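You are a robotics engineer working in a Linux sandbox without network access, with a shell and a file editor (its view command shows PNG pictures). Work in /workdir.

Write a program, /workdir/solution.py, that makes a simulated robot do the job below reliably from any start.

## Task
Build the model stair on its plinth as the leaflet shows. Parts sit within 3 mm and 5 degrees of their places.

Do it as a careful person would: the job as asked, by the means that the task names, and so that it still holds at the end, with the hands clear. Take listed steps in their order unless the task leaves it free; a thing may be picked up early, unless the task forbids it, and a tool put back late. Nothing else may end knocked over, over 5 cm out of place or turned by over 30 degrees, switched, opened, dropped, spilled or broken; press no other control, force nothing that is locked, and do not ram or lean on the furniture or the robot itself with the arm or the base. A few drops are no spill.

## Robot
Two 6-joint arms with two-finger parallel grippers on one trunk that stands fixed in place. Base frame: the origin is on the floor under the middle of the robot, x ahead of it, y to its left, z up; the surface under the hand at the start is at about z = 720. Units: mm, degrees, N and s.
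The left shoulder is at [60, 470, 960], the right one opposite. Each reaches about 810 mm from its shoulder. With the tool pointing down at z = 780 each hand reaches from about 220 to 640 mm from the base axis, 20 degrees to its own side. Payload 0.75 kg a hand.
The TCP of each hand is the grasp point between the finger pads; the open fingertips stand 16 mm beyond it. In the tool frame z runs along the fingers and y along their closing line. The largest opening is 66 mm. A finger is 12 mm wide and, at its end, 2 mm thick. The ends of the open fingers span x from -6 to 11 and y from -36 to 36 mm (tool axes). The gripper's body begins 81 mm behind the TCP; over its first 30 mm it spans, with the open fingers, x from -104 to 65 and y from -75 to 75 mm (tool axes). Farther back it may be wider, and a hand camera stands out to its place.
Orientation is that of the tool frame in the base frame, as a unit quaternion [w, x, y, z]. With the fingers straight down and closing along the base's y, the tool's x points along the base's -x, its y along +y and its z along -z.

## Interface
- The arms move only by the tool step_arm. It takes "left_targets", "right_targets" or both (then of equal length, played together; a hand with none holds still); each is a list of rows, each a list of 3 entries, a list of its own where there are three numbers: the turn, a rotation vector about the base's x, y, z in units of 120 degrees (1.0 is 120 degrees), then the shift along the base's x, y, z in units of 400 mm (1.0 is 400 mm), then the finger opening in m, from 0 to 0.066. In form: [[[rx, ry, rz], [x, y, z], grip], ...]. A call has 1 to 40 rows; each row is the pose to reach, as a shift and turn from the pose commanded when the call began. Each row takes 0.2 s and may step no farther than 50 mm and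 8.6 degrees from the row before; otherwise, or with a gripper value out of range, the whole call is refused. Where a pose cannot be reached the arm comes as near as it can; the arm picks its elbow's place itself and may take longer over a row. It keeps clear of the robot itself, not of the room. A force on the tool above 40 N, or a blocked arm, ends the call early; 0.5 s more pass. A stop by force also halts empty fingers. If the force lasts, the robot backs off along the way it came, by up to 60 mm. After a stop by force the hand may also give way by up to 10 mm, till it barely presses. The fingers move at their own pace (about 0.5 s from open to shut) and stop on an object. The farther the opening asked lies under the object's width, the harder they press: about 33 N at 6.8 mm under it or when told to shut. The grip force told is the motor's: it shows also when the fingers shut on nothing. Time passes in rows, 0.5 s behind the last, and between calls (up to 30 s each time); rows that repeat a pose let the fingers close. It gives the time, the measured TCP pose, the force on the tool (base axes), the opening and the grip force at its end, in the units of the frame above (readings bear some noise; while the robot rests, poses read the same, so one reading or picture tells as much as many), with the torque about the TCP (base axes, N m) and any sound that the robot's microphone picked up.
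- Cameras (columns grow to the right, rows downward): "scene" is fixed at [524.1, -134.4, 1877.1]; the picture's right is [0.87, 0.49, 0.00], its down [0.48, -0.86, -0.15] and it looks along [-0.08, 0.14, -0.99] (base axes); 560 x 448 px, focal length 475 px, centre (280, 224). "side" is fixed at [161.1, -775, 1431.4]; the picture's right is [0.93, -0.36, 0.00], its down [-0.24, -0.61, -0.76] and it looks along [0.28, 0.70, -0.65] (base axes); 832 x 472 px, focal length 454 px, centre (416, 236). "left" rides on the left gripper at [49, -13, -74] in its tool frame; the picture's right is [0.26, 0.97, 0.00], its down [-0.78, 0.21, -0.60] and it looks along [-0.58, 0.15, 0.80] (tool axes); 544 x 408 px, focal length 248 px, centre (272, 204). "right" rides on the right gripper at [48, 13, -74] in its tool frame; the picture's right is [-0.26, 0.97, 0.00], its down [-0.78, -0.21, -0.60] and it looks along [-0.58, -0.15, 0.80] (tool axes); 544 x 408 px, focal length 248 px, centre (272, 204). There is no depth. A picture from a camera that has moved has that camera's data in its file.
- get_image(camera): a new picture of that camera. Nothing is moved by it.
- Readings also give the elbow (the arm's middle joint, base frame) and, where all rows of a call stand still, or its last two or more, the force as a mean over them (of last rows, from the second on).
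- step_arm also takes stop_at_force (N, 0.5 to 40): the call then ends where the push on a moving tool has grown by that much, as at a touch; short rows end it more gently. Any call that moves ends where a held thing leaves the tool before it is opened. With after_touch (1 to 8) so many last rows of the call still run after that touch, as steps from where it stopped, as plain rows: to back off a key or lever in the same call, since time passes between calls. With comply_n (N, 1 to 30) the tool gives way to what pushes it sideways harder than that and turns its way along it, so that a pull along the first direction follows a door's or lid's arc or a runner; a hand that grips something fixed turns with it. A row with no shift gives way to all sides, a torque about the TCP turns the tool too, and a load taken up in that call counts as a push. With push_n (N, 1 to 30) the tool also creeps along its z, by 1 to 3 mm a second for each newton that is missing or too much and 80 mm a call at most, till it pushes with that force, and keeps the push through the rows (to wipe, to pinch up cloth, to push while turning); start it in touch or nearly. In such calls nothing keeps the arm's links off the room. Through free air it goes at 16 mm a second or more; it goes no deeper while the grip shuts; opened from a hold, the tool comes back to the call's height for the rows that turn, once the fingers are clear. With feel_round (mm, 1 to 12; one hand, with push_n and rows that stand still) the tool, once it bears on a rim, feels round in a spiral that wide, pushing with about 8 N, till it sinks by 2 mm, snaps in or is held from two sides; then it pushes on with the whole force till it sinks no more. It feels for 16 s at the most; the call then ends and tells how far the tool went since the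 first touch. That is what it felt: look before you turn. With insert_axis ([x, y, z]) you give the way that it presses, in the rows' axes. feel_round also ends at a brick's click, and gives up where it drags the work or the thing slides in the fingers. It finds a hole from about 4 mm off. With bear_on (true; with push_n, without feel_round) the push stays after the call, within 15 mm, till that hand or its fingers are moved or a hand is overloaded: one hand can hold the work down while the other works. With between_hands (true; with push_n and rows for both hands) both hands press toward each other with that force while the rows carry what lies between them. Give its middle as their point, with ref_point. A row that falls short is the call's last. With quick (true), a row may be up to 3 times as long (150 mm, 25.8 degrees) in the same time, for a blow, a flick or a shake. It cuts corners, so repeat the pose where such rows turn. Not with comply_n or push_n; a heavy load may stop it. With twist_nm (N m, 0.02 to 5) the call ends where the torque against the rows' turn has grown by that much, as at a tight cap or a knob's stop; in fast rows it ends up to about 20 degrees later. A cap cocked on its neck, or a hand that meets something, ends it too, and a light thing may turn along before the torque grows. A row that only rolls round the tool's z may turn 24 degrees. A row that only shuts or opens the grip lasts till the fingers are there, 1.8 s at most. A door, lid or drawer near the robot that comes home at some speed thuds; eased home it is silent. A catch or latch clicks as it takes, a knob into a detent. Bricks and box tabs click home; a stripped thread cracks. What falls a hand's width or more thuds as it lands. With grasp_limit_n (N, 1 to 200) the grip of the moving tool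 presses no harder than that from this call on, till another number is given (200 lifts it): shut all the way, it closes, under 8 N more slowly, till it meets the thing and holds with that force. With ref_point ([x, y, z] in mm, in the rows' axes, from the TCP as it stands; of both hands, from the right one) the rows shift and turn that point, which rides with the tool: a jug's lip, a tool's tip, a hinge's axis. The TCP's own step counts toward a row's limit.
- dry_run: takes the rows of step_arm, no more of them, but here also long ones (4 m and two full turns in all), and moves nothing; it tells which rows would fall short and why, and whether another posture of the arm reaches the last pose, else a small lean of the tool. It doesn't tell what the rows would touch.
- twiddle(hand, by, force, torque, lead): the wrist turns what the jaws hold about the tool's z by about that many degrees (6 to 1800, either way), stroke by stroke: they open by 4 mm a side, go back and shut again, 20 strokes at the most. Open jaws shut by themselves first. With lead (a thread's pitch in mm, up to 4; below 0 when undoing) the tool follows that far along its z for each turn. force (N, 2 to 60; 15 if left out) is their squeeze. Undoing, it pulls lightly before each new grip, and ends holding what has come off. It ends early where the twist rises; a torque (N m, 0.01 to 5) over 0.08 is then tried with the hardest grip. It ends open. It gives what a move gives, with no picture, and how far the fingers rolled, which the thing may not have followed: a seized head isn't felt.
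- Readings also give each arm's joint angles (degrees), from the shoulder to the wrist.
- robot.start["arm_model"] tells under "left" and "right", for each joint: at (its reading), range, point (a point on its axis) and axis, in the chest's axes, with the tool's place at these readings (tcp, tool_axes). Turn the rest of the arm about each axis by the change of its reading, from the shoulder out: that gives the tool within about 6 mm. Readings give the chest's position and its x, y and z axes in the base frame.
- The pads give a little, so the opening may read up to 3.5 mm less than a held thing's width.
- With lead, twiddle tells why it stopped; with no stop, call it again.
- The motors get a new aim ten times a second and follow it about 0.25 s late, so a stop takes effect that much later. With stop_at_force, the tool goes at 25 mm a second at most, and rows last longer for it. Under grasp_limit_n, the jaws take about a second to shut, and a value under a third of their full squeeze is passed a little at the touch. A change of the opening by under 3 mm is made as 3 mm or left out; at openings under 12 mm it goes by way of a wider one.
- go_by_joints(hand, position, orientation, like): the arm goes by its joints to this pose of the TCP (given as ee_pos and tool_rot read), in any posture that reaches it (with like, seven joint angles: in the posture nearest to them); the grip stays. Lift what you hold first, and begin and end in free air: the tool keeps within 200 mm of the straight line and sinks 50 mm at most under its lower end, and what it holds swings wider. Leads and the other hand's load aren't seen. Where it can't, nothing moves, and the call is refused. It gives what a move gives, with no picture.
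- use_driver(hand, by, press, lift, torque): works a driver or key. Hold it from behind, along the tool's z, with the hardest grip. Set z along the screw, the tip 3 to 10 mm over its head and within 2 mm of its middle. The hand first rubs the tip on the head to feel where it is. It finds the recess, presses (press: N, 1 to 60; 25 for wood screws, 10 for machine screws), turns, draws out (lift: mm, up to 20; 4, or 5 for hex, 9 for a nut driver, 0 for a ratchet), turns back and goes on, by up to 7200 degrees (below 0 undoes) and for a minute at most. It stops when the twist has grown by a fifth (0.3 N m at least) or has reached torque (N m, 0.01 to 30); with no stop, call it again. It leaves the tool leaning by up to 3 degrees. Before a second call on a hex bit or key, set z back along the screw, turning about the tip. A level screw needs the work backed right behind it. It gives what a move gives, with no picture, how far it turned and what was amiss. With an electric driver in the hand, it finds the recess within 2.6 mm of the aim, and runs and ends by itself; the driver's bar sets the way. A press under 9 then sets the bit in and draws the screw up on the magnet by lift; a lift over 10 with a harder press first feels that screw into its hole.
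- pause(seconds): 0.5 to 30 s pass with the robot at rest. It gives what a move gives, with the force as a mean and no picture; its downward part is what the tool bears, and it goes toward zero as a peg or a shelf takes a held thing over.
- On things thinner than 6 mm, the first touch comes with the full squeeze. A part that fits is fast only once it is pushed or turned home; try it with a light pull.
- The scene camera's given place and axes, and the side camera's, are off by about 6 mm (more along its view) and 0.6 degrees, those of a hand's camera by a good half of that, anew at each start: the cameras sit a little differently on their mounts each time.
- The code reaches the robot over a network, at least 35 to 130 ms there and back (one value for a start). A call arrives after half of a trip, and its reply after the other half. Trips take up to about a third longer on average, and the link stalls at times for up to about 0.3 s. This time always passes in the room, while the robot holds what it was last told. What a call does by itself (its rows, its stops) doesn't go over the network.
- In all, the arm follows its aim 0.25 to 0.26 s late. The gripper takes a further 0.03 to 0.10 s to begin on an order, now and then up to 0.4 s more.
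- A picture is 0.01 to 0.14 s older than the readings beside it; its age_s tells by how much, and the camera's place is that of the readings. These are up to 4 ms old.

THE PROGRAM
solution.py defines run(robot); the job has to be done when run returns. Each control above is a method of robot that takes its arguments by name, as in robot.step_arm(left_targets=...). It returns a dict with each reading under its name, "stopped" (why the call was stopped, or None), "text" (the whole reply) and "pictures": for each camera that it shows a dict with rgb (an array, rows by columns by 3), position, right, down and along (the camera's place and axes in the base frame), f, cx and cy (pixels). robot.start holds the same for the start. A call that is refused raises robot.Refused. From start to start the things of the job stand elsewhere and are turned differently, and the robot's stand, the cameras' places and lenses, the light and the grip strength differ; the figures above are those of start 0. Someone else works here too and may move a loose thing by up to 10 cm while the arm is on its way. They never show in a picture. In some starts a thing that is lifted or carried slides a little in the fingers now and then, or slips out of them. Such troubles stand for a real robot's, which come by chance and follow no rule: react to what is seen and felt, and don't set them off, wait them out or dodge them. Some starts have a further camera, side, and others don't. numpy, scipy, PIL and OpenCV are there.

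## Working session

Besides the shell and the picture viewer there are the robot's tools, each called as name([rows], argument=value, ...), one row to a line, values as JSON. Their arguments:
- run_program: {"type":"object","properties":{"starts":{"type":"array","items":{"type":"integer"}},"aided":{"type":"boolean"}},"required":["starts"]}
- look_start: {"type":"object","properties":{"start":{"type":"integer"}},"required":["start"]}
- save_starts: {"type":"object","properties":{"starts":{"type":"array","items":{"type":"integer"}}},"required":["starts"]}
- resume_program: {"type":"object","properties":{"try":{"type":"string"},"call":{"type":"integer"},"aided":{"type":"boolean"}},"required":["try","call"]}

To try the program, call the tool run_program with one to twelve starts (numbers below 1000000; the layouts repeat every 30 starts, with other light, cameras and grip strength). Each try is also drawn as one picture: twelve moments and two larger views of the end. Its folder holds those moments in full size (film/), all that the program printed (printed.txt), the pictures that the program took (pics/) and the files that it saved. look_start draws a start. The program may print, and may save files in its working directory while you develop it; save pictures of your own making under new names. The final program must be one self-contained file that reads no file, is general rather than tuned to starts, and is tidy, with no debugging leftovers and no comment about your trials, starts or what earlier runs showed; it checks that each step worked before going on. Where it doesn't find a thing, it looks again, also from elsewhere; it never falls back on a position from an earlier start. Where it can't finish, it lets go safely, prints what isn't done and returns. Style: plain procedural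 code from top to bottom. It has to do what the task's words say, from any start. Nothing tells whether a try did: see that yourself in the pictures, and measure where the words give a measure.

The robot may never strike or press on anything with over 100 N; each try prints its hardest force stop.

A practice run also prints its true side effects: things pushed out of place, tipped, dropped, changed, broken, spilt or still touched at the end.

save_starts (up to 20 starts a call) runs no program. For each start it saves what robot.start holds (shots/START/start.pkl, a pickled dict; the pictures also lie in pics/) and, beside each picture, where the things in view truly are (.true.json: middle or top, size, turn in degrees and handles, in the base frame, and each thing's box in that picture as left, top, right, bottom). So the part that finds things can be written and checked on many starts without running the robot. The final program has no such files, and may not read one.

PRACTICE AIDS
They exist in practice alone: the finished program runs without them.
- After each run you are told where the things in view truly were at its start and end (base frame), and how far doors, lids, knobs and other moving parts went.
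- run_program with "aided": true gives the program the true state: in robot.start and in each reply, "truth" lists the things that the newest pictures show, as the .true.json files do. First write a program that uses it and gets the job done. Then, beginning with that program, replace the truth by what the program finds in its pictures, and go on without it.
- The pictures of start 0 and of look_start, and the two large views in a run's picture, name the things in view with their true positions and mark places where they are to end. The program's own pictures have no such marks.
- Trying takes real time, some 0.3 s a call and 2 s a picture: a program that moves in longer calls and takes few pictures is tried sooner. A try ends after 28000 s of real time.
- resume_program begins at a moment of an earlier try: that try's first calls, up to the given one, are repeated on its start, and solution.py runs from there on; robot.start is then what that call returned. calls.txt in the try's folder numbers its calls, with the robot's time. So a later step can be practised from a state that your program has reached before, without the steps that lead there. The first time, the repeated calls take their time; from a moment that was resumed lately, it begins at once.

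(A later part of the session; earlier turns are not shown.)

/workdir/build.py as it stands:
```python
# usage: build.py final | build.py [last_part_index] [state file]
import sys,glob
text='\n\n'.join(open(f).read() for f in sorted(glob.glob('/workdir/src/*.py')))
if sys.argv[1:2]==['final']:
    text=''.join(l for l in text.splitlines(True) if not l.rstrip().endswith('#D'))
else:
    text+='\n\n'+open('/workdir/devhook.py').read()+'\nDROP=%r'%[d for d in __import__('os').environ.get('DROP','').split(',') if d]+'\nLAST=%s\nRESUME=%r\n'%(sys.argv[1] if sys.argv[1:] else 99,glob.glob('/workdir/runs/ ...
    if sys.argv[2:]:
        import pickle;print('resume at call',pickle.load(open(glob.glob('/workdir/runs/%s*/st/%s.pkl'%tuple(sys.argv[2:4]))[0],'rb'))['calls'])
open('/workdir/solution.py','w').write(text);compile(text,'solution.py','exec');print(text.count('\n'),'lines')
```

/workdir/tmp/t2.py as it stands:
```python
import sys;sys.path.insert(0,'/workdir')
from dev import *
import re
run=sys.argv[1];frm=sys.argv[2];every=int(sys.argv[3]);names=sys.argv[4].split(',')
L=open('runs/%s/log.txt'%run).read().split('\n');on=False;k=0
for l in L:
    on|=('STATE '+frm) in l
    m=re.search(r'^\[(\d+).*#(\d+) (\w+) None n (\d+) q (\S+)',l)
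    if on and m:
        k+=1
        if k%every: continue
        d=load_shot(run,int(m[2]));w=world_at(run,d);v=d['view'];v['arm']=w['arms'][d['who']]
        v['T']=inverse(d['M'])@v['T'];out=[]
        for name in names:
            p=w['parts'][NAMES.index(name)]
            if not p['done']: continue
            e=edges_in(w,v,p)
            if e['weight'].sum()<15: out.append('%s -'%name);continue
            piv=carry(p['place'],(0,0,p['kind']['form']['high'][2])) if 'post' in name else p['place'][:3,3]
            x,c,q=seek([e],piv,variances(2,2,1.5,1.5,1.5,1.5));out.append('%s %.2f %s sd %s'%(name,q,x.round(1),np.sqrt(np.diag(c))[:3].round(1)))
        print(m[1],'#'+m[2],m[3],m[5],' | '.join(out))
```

```bash
cd /workdir && diff -r old/v14 src | head -150; python3 tmp/t2.py 061_start217 "upper cap" 3 "short post,tall post,handrail" 2>&1 | tail -40
```

```text
diff -r old/v14/e_plan.py src/e_plan.py
146c146,148
<     """For each grasp the cost of setting the part into its place, and the way that is best for it."""
---
>     """For each grasp the cost of setting the part into its place, and the way that is best for it.
> 
>     A tread must not rest on a finger, and upright fingers at its end pass too close to the string's next step."""
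150,151c152,153
<     propped = part['kind']['dropped'] * np.abs(grasps[:, 2, 1])
<     return np.min(table, 0) + 3.5 * part['kind']['slim'] * hidden + 30 * propped, np.argmin(table, 0)
---
>     awkward = 30 * np.abs(grasps[:, 2, 1]) + 12 * (np.abs(grasps[:, 0, 3]) > 40) * (np.abs(grasps[:, 0, 2]) < 0.12)
>     return np.min(table, 0) + 3.5 * part['kind']['slim'] * hidden + part['kind']['dropped'] * awkward, np.argmin(table, 0)
diff -r old/v14/f_look.py src/f_look.py
170a171,180
> def lean_under(world, arm, cap):
>     """The shift that an arm's camera shows of the top of a cap's post, which has play in its socket."""
>     top, posts = cap['place'][:3, 3], [part for part in world['parts'] if part['name'].endswith('post')]
>     post = min(posts, key=lambda post: abs(post['place'][1, 3] - top[1]))
>     foot, sets = post['place'][:3, 3], edge_sets(world, [steady_view(world, arm)], post)
>     x = seek(sets, foot, variances(0.3, 0.3, 0.2, 1.2, 0.6, 0.5))[0] if sets else np.zeros(6)
>     log('  LEAN', carry(motion(x, foot), top) - top)  #D
>     return frame((carry(motion(x, foot), top) - top) * (1, 1, 0))
> 
> 
diff -r old/v14/g_job.py src/g_job.py
287c287,289
<     """Takes the held part from that margin over the pose above down to goal, watched by the other hand, and lets go there."""
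---
>     """Takes the held part from that margin over the pose above down to goal, watched by the other hand, and lets go there.
> 
>     A cap that misses can push its post aslant, so later attempts aim at the post as it stands and then draw it upright."""
296c298,300
<         for pose in (frame(margin * EZ) @ above, above):
---
>         aslant = attempt > 0 and part['name'].endswith('cap')
>         lean = lean_under(world, eyes[-1], part) if aslant else np.eye(4)
>         for pose in (frame(margin * EZ) @ lean @ above, lean @ above):
302c306,307
<         if bring_down(world, part, eyes, above, goal, min(match - 0.1, GOOD), attempt):
---
>         down = bring_down(world, part, eyes, lean @ above, lean @ goal, min(match - 0.1, GOOD), attempt)
>         if down and (not aslant or follow(world, arm, [goal @ inverse(part['T'])], 0.06)):
36 #15 right 0.81 short post - | tall post - | handrail -
46 #20 left 0.67 short post - | tall post 0.76 [-1.  -2.3  0.5  0.2 -0.6  0.6] sd [0.5 1.4 0.7] | handrail 0.73 [-0.2 -1.  -0.3 -0.1  0.4 -0.1] sd [0.4 1.3 1.1]
55 #29 left 0.67 short post - | tall post 0.74 [-0.6 -1.9  0.3  0.2 -0.5  0.6] sd [0.5 1.4 0.7] | handrail 0.71 [-0.2 -0.5 -0.7  0.2  0.7  0. ] sd [0.4 1.3 1.1]
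60 #34 right 0.82 short post - | tall post - | handrail -
71 #43 right 0.83 short post - | tall post - | handrail -
74 #48 left 0.67 short post - | tall post 0.71 [-0.2 -1.7 -0.2  0.1 -0.5  0.8] sd [0.5 1.4 0.8] | handrail 0.72 [ 0.1 -0.6 -0.7  0.3  0.9 -0. ] sd [0.4 1.4 1.1]
85 #57 left 0.66 short post - | tall post 0.73 [-0.3 -1.8  0.3  0.3 -0.6  0.6] sd [0.5 1.4 0.7] | handrail 0.72 [ 0.1 -0.7 -0.8  0.3  0.8 -0. ] sd [0.4 1.3 1.1]
94 #66 left 0.66 short post - | tall post 0.69 [-0.4 -1.8 -0.1  0.4 -0.7  0.5] sd [0.5 1.4 0.8] | handrail 0.72 [-0.  -0.9 -0.6  0.2  0.7  0.1] sd [0.4 1.4 1.1]
99 #71 right 0.85 short post - | tall post - | handrail -
107 #78 right 0.84 short post - | tall post - | handrail -
110 #83 left 0.65 short post - | tall post 0.65 [-0.9 -2.1  0.   0.3 -0.8  0.9] sd [0.5 1.4 0.8] | handrail 0.72 [-0.1 -1.2 -0.6  0.3  0.8 -0.2] sd [0.4 1.3 1.1]
122 #90 left 0.71 short post - | tall post 0.65 [ 0.5 -1.7  1.  -0.5 -0.   0.1] sd [0.2 1.6 0.8] | handrail 0.64 [ 0.7 -0.4  0.1  0.1  0.   0.1] sd [0.4 1.6 1.2]
127 #95 right 0.84 short post - | tall post - | handrail -
138 #104 right 0.84 short post - | tall post - | handrail -
141 #109 left 0.7 short post - | tall post 0.58 [ 0.3 -1.5  0.2 -0.4  0.1 -0. ] sd [0.2 1.6 1.2] | handrail 0.63 [ 0.5 -0.7  0.2  0.   0.  -0. ] sd [0.4 1.6 1.2]
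152 #118 left 0.7 short post - | tall post 0.65 [-0.  -1.8  0.6 -0.5 -0.1 -0.1] sd [0.2 1.6 0.8] | handrail 0.61 [-0.1 -0.5  0.2  0.1 -0.1  0.4] sd [0.4 1.6 1.2]
168 #129 right 0.66 short post - | tall post 0.69 [ 0.4 -0.7  0.   0.3 -0.4 -0.1] sd [1.6 1.1 1.5] | handrail 0.73 [0.3 0.2 0.1 0.1 0.1 0.2] sd [0.9 1.8 1.4]
170 #134 right 0.62 short post - | tall post 0.68 [ 0.4 -0.4  0.1  0.3 -0.6 -0.2] sd [1.6 1.1 1.5] | handrail 0.72 [-0.   0.1  0.  -0.   0.   0.1] sd [0.9 1.8 1.4]
178 #139 left 0.71 short post 0.81 [-1.3  0.9  0.2 -0.2 -0.5  0.2] sd [0.8 1.4 1.5] | tall post - | handrail 0.62 [ 0.2  0.3  0.2  0.3 -0.5  0.1] sd [0.8 2.  1.5]
192 #144 right 0.64 short post 0.66 [-1.6  2.3 -0.1  0.3 -0.9 -0.4] sd [0.8 1.1 1.3] | tall post - | handrail 0.69 [ 0.2 -0.6 -0.1  0.2  0.6 -0.3] sd [1.  1.3 0.9]
201 #153 right 0.65 short post 0.71 [-0.2  0.4 -0.   0.1 -0.2  0.2] sd [0.9 1.4 1.5] | tall post - | handrail 0.67 [ 0.5 -0.2 -0.5 -0.4  0.8 -0. ] sd [1.1 1.3 1. ]
206 #158 left 0.63 short post 0.86 [-1.2  0.7  0.1 -0.2 -0.5  0.2] sd [1.1 0.8 1.5] | tall post - | handrail 0.70 [-0.1 -0.  -0.  -0.1 -0.3  0.6] sd [0.5 1.9 1.4]
214 #165 left 0.62 short post 0.86 [-1.  -0.   0.2  0.  -0.4  0.2] sd [1.1 0.8 1.5] | tall post - | handrail 0.71 [ 0.  -0.2 -0.1 -0.1 -0.2  0.6] sd [0.5 1.9 1.4]
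217 #170 right 0.61 short post 0.73 [-0.7  0.8 -0.   0.  -0.6  0.4] sd [0.9 1.4 1.5] | tall post - | handrail 0.70 [ 0.8  0.1 -0.4 -0.4  0.8  0.2] sd [1.1 1.3 1. ]
225 #177 right 0.65 short post 0.75 [-0.3  0.8 -0.  -0.  -0.4  0.3] sd [0.9 1.4 1.5] | tall post - | handrail 0.71 [ 1.  -0.7  0.3 -0.9  0.5 -0.4] sd [1.1 1.3 1. ]
238 #186 left 0.71 short post 0.90 [-0.   0.   0.3 -0.   0.1  0.2] sd [0.6 1.  1.4] | tall post - | handrail 0.59 [-0.2  0.1  0.1  0.1 -0.3 -0.1] sd [0.8 2.  1.5]
```

```bash
cd /workdir && mkdir -p old/v15 && cp src/*.py old/v15/ && python3 build.py final && python3 tmp/unused.py | grep -v '^kw'; wc solution.py; grep -n "#D\|DEV\|log(\|open(\|pickle\|truth\|keep_view" solution.py; awk '{ if (length($0) > 130) print FILENAME": "FNR": "length($0) }' solution.py; sed -n 1,470p solution.py
```

```text
2123 lines
  2123  15179 113691 solution.py
"""Builds the model stair with two arms, guided by the hand cameras. Lengths are in mm, angles in degrees."""
import cv2
import numpy as np
from scipy.linalg import block_diag
from scipy.sparse.csgraph import dijkstra
from scipy.spatial import ConvexHull
from scipy.spatial.distance import cdist
from scipy.spatial.transform import Rotation

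# ---------------------------------------------------------------- rigid frames

EX, EY, EZ = np.eye(3)
CHANCE = np.random.default_rng(0)
CROSS = np.cross(np.eye(3), np.eye(3)[:, None]).reshape(3, 9)


def turn(vector):
    K = (np.radians(vector) @ CROSS).reshape(np.shape(vector) + (3,))
    angle = np.radians(size(vector))[..., None, None] + 1e-12
    return np.eye(3) + np.sin(angle) / angle * K + 2 * (np.sin(angle / 2) / angle) ** 2 * (K @ K)


def turn_of(R):
    R = R[..., :3, :3]
    return np.degrees(Rotation.from_matrix(R.reshape(-1, 3, 3)).as_rotvec()).reshape(R.shape[:-1])


def frame(p=(0, 0, 0), R=np.eye(3)):
    p = np.asarray(p, float)
    T = np.zeros(np.broadcast_shapes(p.shape[:-1], R.shape[:-2]) + (4, 4))
    T[..., :3, :3], T[..., :3, 3], T[..., 3, 3] = R, p, 1
    return T


def spin(axis, angle):
    return frame(R=turn(np.multiply.outer(angle, axis)))


def inverse(T):
    R = np.swapaxes(T[..., :3, :3], -1, -2)
    return frame(-(R @ T[..., :3, 3:])[..., 0], R)


def carry(T, points):
    points = np.asarray(points, float)
    if points.ndim == 1:
        return T[..., :3, :3] @ points + T[..., :3, 3]
    return points @ np.swapaxes(T[..., :3, :3], -1, -2) + T[..., None, :3, 3]


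def motion(x, pivot=np.zeros(3)):
    """The rigid motion that turns by x[3:] about pivot and shifts by x[:3]."""
    R = turn(x[..., 3:])
    return frame(pivot + x[..., :3] - R @ pivot, R)


def gap(A, B, pivot=None):
    """The shift and turn, about pivot (B's origin if left out), that take frame B to frame A."""
    pivot = B[:3, 3] if pivot is None else pivot
    M = A @ inverse(B)
    return np.concatenate([carry(M, pivot) - pivot, turn_of(M)], -1)


def any_turns(count):
    return Rotation.from_quat(CHANCE.normal(size=(count, 4))).as_matrix()


def unit(v):
    return v / (np.linalg.norm(v, axis=-1, keepdims=True) + 1e-12)


def size(v):
    return np.linalg.norm(v, axis=-1)


def variances(*deviations):
    return np.diag(np.square(np.array(deviations, float)))


# ---------------------------------------------------------------- solid shapes and their edges

BENCH, WHITE, OAK, WALNUT, BOARD, HOLE, BLACK, PAPER = range(8)


def hull(corners, stuff):
    """A convex piece from its corners: its bounding planes and its edges."""
    corners = np.array(corners, float)
    planes = ConvexHull(corners).equations
    planes = planes[np.unique(np.round(planes, 4) + 0.0, axis=0, return_index=True)[1]]
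    on = np.abs(corners @ planes[:, :3].T + planes[:, 3]) < 0.02
    edges = [(corners[i], corners[j]) for i in range(len(corners)) for j in range(i) if (on[i] & on[j]).sum() > 1]
    return dict(planes=planes, edges=edges, stuff=stuff, corners=corners)


def corners_of(x0, x1, y0, y1, z0, z1):
    return [(x, y, z) for x in (x0, x1) for y in (y0, y1) for z in {z0, z1}]


def blocks(boxes, stuff, cuts=()):
    """Convex pieces that fill boxes (x0, x1, y0, y1, z0, z1) less the boxes in cuts."""
    boxes = [np.reshape(b, (3, 2)).astype(float) for b in boxes]
    for cut in cuts:
        cut, kept = np.reshape(cut, (3, 2)), []
        for b in boxes:
            if (np.minimum(b[:, 1], cut[:, 1]) - np.maximum(b[:, 0], cut[:, 0]) < 1e-6).any():
                kept.append(b)
                continue
            for axis in (2, 1, 0):
                for side, sign in ((0, 1), (1, -1)):
                    if sign * (cut[axis, side] - b[axis, side]) > 1e-6:
                        kept.append(b.copy())
                        kept[-1][axis, 1 - side] = b[axis, side] = cut[axis, side]
        boxes = kept
    return [hull(corners_of(*b.ravel()), stuff) for b in boxes]


def thinned(points, spacing):
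    """The indices of one point from each occupied cell of a grid."""
    return np.sort(np.unique(np.round(points / spacing + 0.13), axis=0, return_index=True)[1])


def bore(x, y, z, radius):
    """Points and tangents round the mouth of an upright hole."""
    return [(x + radius * np.cos(a), y + radius * np.sin(a), z, -np.sin(a), np.cos(a), 0) for a in np.arange(12) * np.pi / 6]


def shape(pieces, lathes=(), holes=(), step=2.5):
    """A thing's shape. Lathes are upright: (x, y, [(z, radius), ...], stuff). Holes are given by their level mouths."""
    edges = [edge for piece in pieces for edge in piece['edges']]
    pieces, rounds = list(pieces), []
    ring = [(np.cos(a), np.sin(a)) for a in np.arange(8) * np.pi / 4]
    for x, y, profile, stuff in lathes:
        for (z0, r0), (z1, r1) in zip(profile, profile[1:]):
            if z1 > z0:
                pieces.append(hull([(x + 0.96 * r * c, y + 0.96 * r * s, z) for z, r in ((z0, r0), (z1, r1))
                                    for c, s in ring], stuff))
                n = max(1, round(np.hypot(z1 - z0, r1 - r0) / step))
                rounds += [(x, y, z0 + (z1 - z0) * t, r0 + (r1 - r0) * t, (r1 - r0) / (z1 - z0), stuff)
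                           for t in (np.arange(n) + 0.5) / n]
    count = max(len(p['planes']) for p in pieces)
    planes = np.array([np.vstack([p['planes']] + [p['planes'][:1]] * (count - len(p['planes']))) for p in pieces])
    lows, highs = (np.array([end(p['corners'], 0) for p in pieces]) for end in (np.min, np.max))
    corners = np.vstack([p['corners'] for p in pieces])
    peaks = corners[ConvexHull(corners).vertices]
    form = dict(planes=planes, stuff=np.array([p['stuff'] for p in pieces]), lows=lows, highs=highs, low=lows.min(0),
                high=highs.max(0), rounds=np.reshape(rounds, (-1, 6)), corners=corners, peaks=peaks[thinned(peaks, 10)],
                step=step)
    points, tangents = [np.zeros((0, 3))], [np.zeros((0, 3))]
    for a, b in edges:
        n = max(1, round(size(b - a) / step))
        points.append(a + np.outer((np.arange(n) + 0.5) / n, b - a))
        tangents.append(np.tile(unit(b - a), (n, 1)))
    points, tangents = np.vstack(points), np.vstack(tangents)
    u = unit(np.cross(tangents, [0.31, 0.57, 0.76]))
    v = np.cross(tangents, u)
    filled = sum((depth_in(form, points + 0.1 * (u * np.cos(a) + v * np.sin(a))) > 0).astype(int)
                 for a in np.arange(16) * np.pi / 8 + 0.1)
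    keep = np.flatnonzero((filled > 0) & (filled < 16) & (filled != 8))
    keep = keep[thinned(points[keep], step / 2)]
    rims = np.reshape(holes, (-1, 6))
    form.update(points=np.vstack([points[keep], rims[:, :3]]), tangents=np.vstack([tangents[keep], rims[:, 3:]]),
                rim=np.arange(len(keep) + len(rims)) >= len(keep))
    return form


def heights_over(form, points):
    """How far each point (in the shape's frame) lies outside the farthest plane of each piece."""
    planes = form['planes']
    return ((points @ planes[..., :3].reshape(-1, 3).T).reshape(len(points), *planes.shape[:2]) + planes[..., 3]).max(2)


def depth_in(form, points):
    return -heights_over(form, points).min(1)


def skin_of(form, spacing):
    """Points that stand for a shape when it is moved among others."""
    axes = [np.linspace(a, b, int((b - a) / (2 * spacing)) + 2) for a, b in zip(form['low'], form['high'])]
    inner = np.stack(np.meshgrid(*axes), -1).reshape(-1, 3)
    points = np.vstack([form['corners'], form['points'], form['rounds'][:, :3], inner[depth_in(form, inner) > -0.1]])
    return points[thinned(points, spacing)]


def room(balls, radii, bodies, enough=30.0):
    """For each set of balls (set by ball by 3) its least distance from the bodies, up to enough."""
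    points, radii = balls.reshape(-1, 3), np.broadcast_to(radii, balls.shape[:-1]).ravel()
    least, near_each = np.full(len(points), float(enough)), radii + enough
    low, high = (points - near_each[:, None]).min(0), (points + near_each[:, None]).max(0)
    for form, T in bodies:
        middle, half = carry(T, (form['low'] + form['high']) / 2), np.abs(T[:3, :3]) @ (form['high'] - form['low']) / 2
        if (middle - half > high).any() or (middle + half < low).any():
            continue
        near = np.flatnonzero(np.abs(points[:, 1] - middle[1]) < half[1] + near_each)
        for axis in (0, 2):
            near = near[np.abs(points[near, axis] - middle[axis]) < half[axis] + near_each[near]]
        local = (points[near] - T[:3, 3]) @ T[:3, :3]
        rough = size(np.maximum(np.maximum(form['low'] - local, local - form['high']), 0)) - radii[near]
        keep = rough < np.maximum(least.reshape(len(balls), -1).min(1)[near // balls.shape[1]], 0)
        near, local = near[keep], local[keep]
        if len(near):
            boxed = size(np.maximum(np.maximum(form['lows'] - local[:, None], local[:, None] - form['highs']), 0))
            apart = np.maximum(heights_over(form, local), np.where(boxed > 0, boxed, -99)).min(1)
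            least[near] = np.minimum(least[near], apart - radii[near])
    return least.reshape(len(balls), -1).min(1)


def cast(bodies, origin, rays):
    """Where rays from origin first meet a body: the multiple of each ray, the stuff and the face's normal."""
    reach, stuff, normal = np.full(len(rays), 1e6), np.full(len(rays), BENCH), np.tile(EZ, (len(rays), 1))
    for form, T in bodies:
        o, d = (origin - T[:3, 3]) @ T[:3, :3], rays @ T[:3, :3] + 1e-9
        a, b = (form['low'] - o) / d, (form['high'] - o) / d
        near = np.flatnonzero(np.maximum(np.minimum(a, b).max(1), 0) < np.minimum(np.maximum(a, b).min(1), reach))
        if not len(near):
            continue
        planes = form['planes']
        slope = (d[near] @ planes[..., :3].reshape(-1, 3).T).reshape(len(near), *planes.shape[:2])
        t = -(planes[..., :3] @ o + planes[..., 3]) / slope
        entries = np.where(slope < 0, t, -1e9)
        enter = entries.max(2)
        enter[(enter > np.where(slope > 0, t, 1e9).min(2)) | (enter < 0)] = 1e7
        piece, rows = enter.argmin(1), np.arange(len(near))
        first = enter[rows, piece] < reach[near]
        rows, piece, near = rows[first], piece[first], near[first]
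        reach[near], stuff[near] = enter[rows, piece], form['stuff'][piece]
        normal[near] = planes[piece, entries[rows, piece].argmax(1), :3] @ T[:3, :3].T
    return reach, stuff, normal


# ---------------------------------------------------------------- the arms
# Joint angles are waist, shoulder, elbow and three of the wrist, each counted about +z or +y of its link.

SHOULDERS = dict(left=(60, 470, 960), right=(60, -470, 960))
LOWEST, HIGHEST = np.array([-150, -70, 24, -166, 10, -166]), np.array([150, 66, 170, 166, 112, 166])
PLAY, SOFTNESS = np.array([0.12, 0.2, 0.14, 0.09, 0.11, 0.08]), np.array([0, 1, 0.8, 4.4, 1.7, 0])
LEVERS = np.array([11, 11, 9, 3.5, 4.5, 2.5])
ARM_DOUBT = variances(1.2, 1, 1, 3, 3, 3, 14, 14, 10, 0.5, 0.5, 0.7, 1, 1, 1, 0.4, 0.4, 0.4, 0.5, 0.5, 0.5, 0.12, 0.12, 0.12)
WIDEST = 66


def links_of(q):
    """The frames of upper arm, forearm and tool, seen from the shoulder."""
    waist, shoulder, elbow, roll, pitch, twist = np.moveaxis(q, -1, 0)
    upper = spin(EZ, waist) @ spin(EY, shoulder)
    fore = upper @ frame((60, 0, 300)) @ spin(EY, elbow)
    return upper, fore, fore @ frame(300 * EZ) @ spin(EZ, roll) @ spin(EY, pitch) @ spin(EZ, twist) @ frame(199.7 * EZ)


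def joints_of(T):
    """The joint angles for tool frames seen from the shoulder; what is out of reach gives a straight elbow."""
    x, y, z = np.moveaxis(carry(T, -199.7 * EZ), -1, 0)
    upper, crook = np.hypot(60, 300), np.arctan2(60, 300)
    bend = np.arccos(np.clip((x * x + y * y + z * z - upper ** 2 - 300 ** 2) / (600 * upper), -1, 1))
    lean = np.arctan2(np.hypot(x, y), z) - np.arctan2(300 * np.sin(bend), upper + 300 * np.cos(bend))
    waist = np.arctan2(y, x)
    R = (spin(EY, -np.degrees(lean + bend)) @ spin(EZ, -np.degrees(waist)) @ T)[..., :3, :3]
    return np.degrees(np.stack([waist, lean - crook, bend + crook, np.arctan2(R[..., 1, 2], R[..., 0, 2]),
                                np.arccos(np.clip(R[..., 2, 2], -1, 1)), np.arctan2(R[..., 2, 1], -R[..., 2, 0])], -1))


def leeway(q):
    return np.minimum(q - LOWEST, HIGHEST - q).min(-1)


def tool_at(arm, q, errors=None):
    """Where the tool truly is at joint readings q.

    The errors are six joint offsets and the shifts and turns of the shoulder, of the tool, and of the tool just here."""
    e = arm['errors'] if errors is None else errors
    return arm['base'] @ motion(e[..., 6:12]) @ links_of(q + e[..., :6])[2] @ motion(e[..., 12:18] + e[..., 18:])


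def joints_for(arm, T):
    e = arm['errors']
    return joints_of(inverse(arm['base'] @ motion(e[6:12])) @ T @ inverse(motion(e[12:18] + e[18:]))) - e[:6]


def tool(arm):
    return tool_at(arm, arm['q'])


def finger_shape(side, whole):
    tip, heel = corners_of(-1.6, 8.5, 0, 1.9, 16, 16), corners_of(-19.5, 18.1, 5.1, 24.1, -33.3, -33.3)
    knuckle = corners_of(-26, 30.5, 6, 27, -52, -42) + corners_of(-21, 22, 8.5, 28, -57, -57)
    pieces = [tip + heel, heel + knuckle, corners_of(-20.6, 20.3, 8.5, 27.5, -81, -57)]
    return shape([hull(np.multiply(p, (1, side, 1)), BLACK) for p in pieces[:3 if whole else 1]], step=3 if whole else 1.5)


def palm_shape(side):
    return shape(blocks([(-23, 26, -75, 75, -112, -81), (-36, 36, -60, 60, -114, -107), (-40, 25, -28, 28, -215, -112),
                         (45, 66, 13 * side - 12, 13 * side + 12, -92, -70), (-112, -62, -23, 23, -137, -93),
                         (-70, -36, -15, 15, -150, -115)], BLACK), step=8)


FINGERS = {side: finger_shape(side, True) for side in (1, -1)}
BLADES = {side: finger_shape(side, False) for side in (1, -1)}
PALMS = dict(left=palm_shape(-1), right=palm_shape(1))
UPPER_ARM = shape(blocks([(-30, 30, -36, 36, -30, 330), (30, 90, -36, 36, 265, 335)], BLACK), step=20)
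FOREARM = shape(blocks([(-32, 32, -36, 36, -30, 325)], BLACK), step=20)
FINGER_SKIN = skin_of(FINGERS[1], 6)
PALM_SKINS = {name: skin_of(form, 14) for name, form in PALMS.items()}
UPPER_SKIN, FORE_SKIN = skin_of(UPPER_ARM, 35), skin_of(FOREARM, 30)


def finger_points(opening):
    """Points on both fingers in the tool frame, for one opening or for each of several."""
    one = FINGER_SKIN + np.multiply.outer(opening, EY / 2)[..., None, :]
    return np.concatenate([one, one * (1, -1, 1)], -2)


def hand_bodies(name, T, opening):
    return [(FINGERS[side], T @ frame(side * opening / 2 * EY)) for side in (1, -1)] + [(PALMS[name], T)]


def limbs_at(arm, q):
    upper, fore, _ = links_of(q + arm['errors'][:6])
    base = arm['base'] @ motion(arm['errors'][6:12])
    return base @ upper, base @ fore


def arm_bodies(arm):
    upper, fore = limbs_at(arm, arm['q'])
    return hand_bodies(arm['name'], tool(arm), arm['width']) + [(UPPER_ARM, upper), (FOREARM, fore)]


def read_tool(reading, name):
    w, x, y, z = reading[name + '_tool_rot']
    return frame(np.subtract(reading[name + '_ee_pos'], SHOULDERS[name]), Rotation.from_quat([x, y, z, w]).as_matrix())


def camera_of(picture):
    axes = np.array([picture['right'], picture['down'], picture['along']]).T
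    return frame(picture['position'], Rotation.from_matrix(axes).as_matrix())


def new_arm(start, name, errors, span):
    """All that is known of an arm; its errors are that span of the world's."""
    T = read_tool(start, name)
    mount = inverse(frame(SHOULDERS[name]) @ T) @ camera_of(start['pictures'][name])
    q = joints_of(T)
    return dict(name=name, base=frame(SHOULDERS[name]), q=q, aim=q, width=start[name + '_width'], opening=WIDEST,
                held=None, read=T, skew=np.zeros(6), read_mount=mount, mount=mount, errors=errors[span], span=span,
                sag=np.zeros(6), play=np.zeros(6), heading=np.zeros(6))


def take_readings(world, reply):
    """Notes where the arms are and what they have lost; the error that a tool has just where it stands fades as it moves on."""
    for name, arm in world['arms'].items():
        arm['read'] = read_tool(reply, name)
        q, local = joints_of(arm['read'] @ motion(arm['skew'])), slice(arm['span'].stop - 6, arm['span'].stop)
        kept = np.exp(-size((q - arm['q']) * LEVERS) / 150)
        world['errors'][local] *= kept
        world['doubt'][local] *= kept
        world['doubt'][:, local] *= kept
        world['doubt'][local, local] += (1 - kept ** 2) * ARM_DOUBT[18:, 18:]
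        arm.update(q=q, width=reply[name + '_width'])
        part = arm['held']
        if part and arm['opening'] == 0 and arm['width'] < 0.4 * part['width']:
            part.update(T=None, last=(tool(arm) @ part['T'])[:3, 3], holder=None, rests=part['kind']['rests'])
            arm['held'] = None
    return reply


def set_aim(world, arm, reading):
    """Commands the pose at which the arm stands, so that its aim is known from here on."""
    name = arm['name']
    arm['aim'] = joints_of(read_tool(reading, name))
    try:
        take_readings(world, world['robot'].go_by_joints(hand=name, position=reading[name + '_ee_pos'],
                                                         orientation=reading[name + '_tool_rot'],
                                                         like=reading[name + '_joint angles']))
    except world['robot'].Refused as refusal:
        print(f'The {name} arm stays as it stands: {refusal}')


def aim_for(arm, q, heading):
    """The aim that brings the joints to rest at q: it leads each by its sag and, the way it heads, by its friction."""
    upper, fore, T = links_of(q)
    elbow, wrist, hand = fore[:3, 3], carry(fore, 300 * EZ), carry(T, -100 * EZ)
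    moments = [0 * EZ, 7 * elbow + 10 * wrist + 11 * hand, 10 * wrist + 11 * hand - 21 * elbow] + [11 * (hand - wrist)] * 3
    axes = [EZ, upper[:3, 1], fore[:3, 1], fore[:3, 2], (fore @ spin(EZ, q[3]))[:3, 1], T[:3, 2]]
    sag = SOFTNESS * (np.cross(moments, EZ) * axes).sum(1) / 1e4
    return q + sag + arm['sag'] + heading * (PLAY + 0.55 * np.abs(sag) + arm['play'])


def steps_between(a, b, pace):
    """Joint angles that lead from a to b in rows of a length that goes with pace."""
    way = links_of(np.linspace(a, b, 25))[2]
    shift, twist = size(np.diff(way[:, :3, 3], axis=0)), size(turn_of(way[1:] @ inverse(way[:-1])))
    count = int(24 * max(shift.max() / 46, twist.max() / 8, np.abs(b - a).max() / 24 / 12) / pace) + 1
    return list(np.linspace(a, b, count + 1)[1:])


def send(world, arm, aims):
    """Leads an arm's aim through joint angles; tells whether it got there with all that it held."""
    rows, held = [row for a, b in zip([arm['aim']] + aims, aims) for row in steps_between(a, b, 1)], arm['held']
    while rows:
        batch, rows = np.array(rows[:40]), rows[40:]
        steps = gap(links_of(batch)[2], links_of(arm['aim'])[2])
        targets = [[list(step[3:] / 120), list(step[:3] / 400), arm['opening'] / 1000] for step in steps]
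        reply = take_readings(world, world['robot'].step_arm(**{arm['name'] + '_targets': targets}))
        arm['aim'] = batch[-1]
        if reply['stopped']:
            set_aim(world, arm, reply)
        if reply['stopped'] or arm['held'] is not held:
            return False
    return True


def drive(world, arm, path, pace):
    """Takes the joints through path, and at its end lets go of the lead that their friction needs."""
    aims, heading = [], np.zeros(6)
    for a, b in zip([arm['q']] + list(path), path):
        turned = np.where(np.abs(b - a) * LEVERS > 0.25, np.sign(b - a), heading)
        aims += [aim_for(arm, q, turned) for q in [a] * (turned != heading).any().item() + steps_between(a, b, pace)]
        heading = turned
    arm['heading'] = heading
    return send(world, arm, aims + [aims[-1]] * 2 + [aim_for(arm, path[-1], 0)])


def learn(arm, goal):
    """Corrects the arm's leads by how far its last move missed the joint angles goal."""
    miss = 0.28 * np.clip(goal - arm['q'], -0.6, 0.6) * np.abs(arm['heading'])
    arm['sag'] = 0.97 * arm['sag'] + 0.75 * miss
    arm['play'] = 0.97 * arm['play'] + 0.25 * miss * arm['heading']


def follow(world, arm, poses, pace):
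    """Moves the tool in straight lines through poses."""
    path = []
    for begin, end in zip([tool(arm), *poses], poses):
        step = gap(end, begin)
        count = int(max(size(step[:3]) / 20, size(step[3:]) / 4)) + 1
        path += list(joints_for(arm, motion(np.outer(np.arange(1, count + 1) / count, step), begin[:3, 3]) @ begin))
    smooth = np.abs(np.diff([arm['q']] + path, axis=0)).max() < 40
    return smooth and leeway(np.array(path)).min() > -6 and drive(world, arm, path, pace)


def glide(world, arm, T, pace=0.3):
    """Moves the tool through free air to T, and learns from how it arrives."""
    arrived = follow(world, arm, [T], pace)
    learn(arm, joints_for(arm, T) if arrived else arm['q'])
    return arrived


def set_fingers(world, arm, opening):
    if opening != arm['opening']:
        arm['opening'] = opening
        send(world, arm, [arm['aim']] * 3)


# ---------------------------------------------------------------- the kit
# The bench frame has its origin on the bench top under the middle of the flight; the stair rises toward -y.

GOING, RISE = 44, 30
PITCH = np.degrees(np.arctan2(RISE, GOING))
STEPS = range(4)


def plinth_shape():
    grooves = [(x - 7.15, x + 7.15, -88.1, 88.3, 12, 99) for x in (-42, 42)] + [(-42, 42, 78.7, 85.3, 14, 99)]
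    base = blocks([(-72, 72, -157, 138, 0, 21.8)], WALNUT, grooves + [(34.85, 49.15, 101.85, 116.15, 5, 99)])
    walls = blocks([(-49.3, 49.3, -144.2, -88.1, 21.8, 134.2)], WHITE, [(-34.6, 34.6, -91.1, 0, 0, 999)])
    top = blocks([(-57, 57, -148, -88.5, 134.2, 141.8)], OAK,
                 [(-35, 35, -91.1, 0, 0, 999), (34.85, 49.15, -112.15, -97.85, 0, 999)])
    return shape(base + walls + top)


def string_shape(side):
    fronts, tops = [88 - GOING * k for k in STEPS], [32 + RISE * k for k in STEPS]
```

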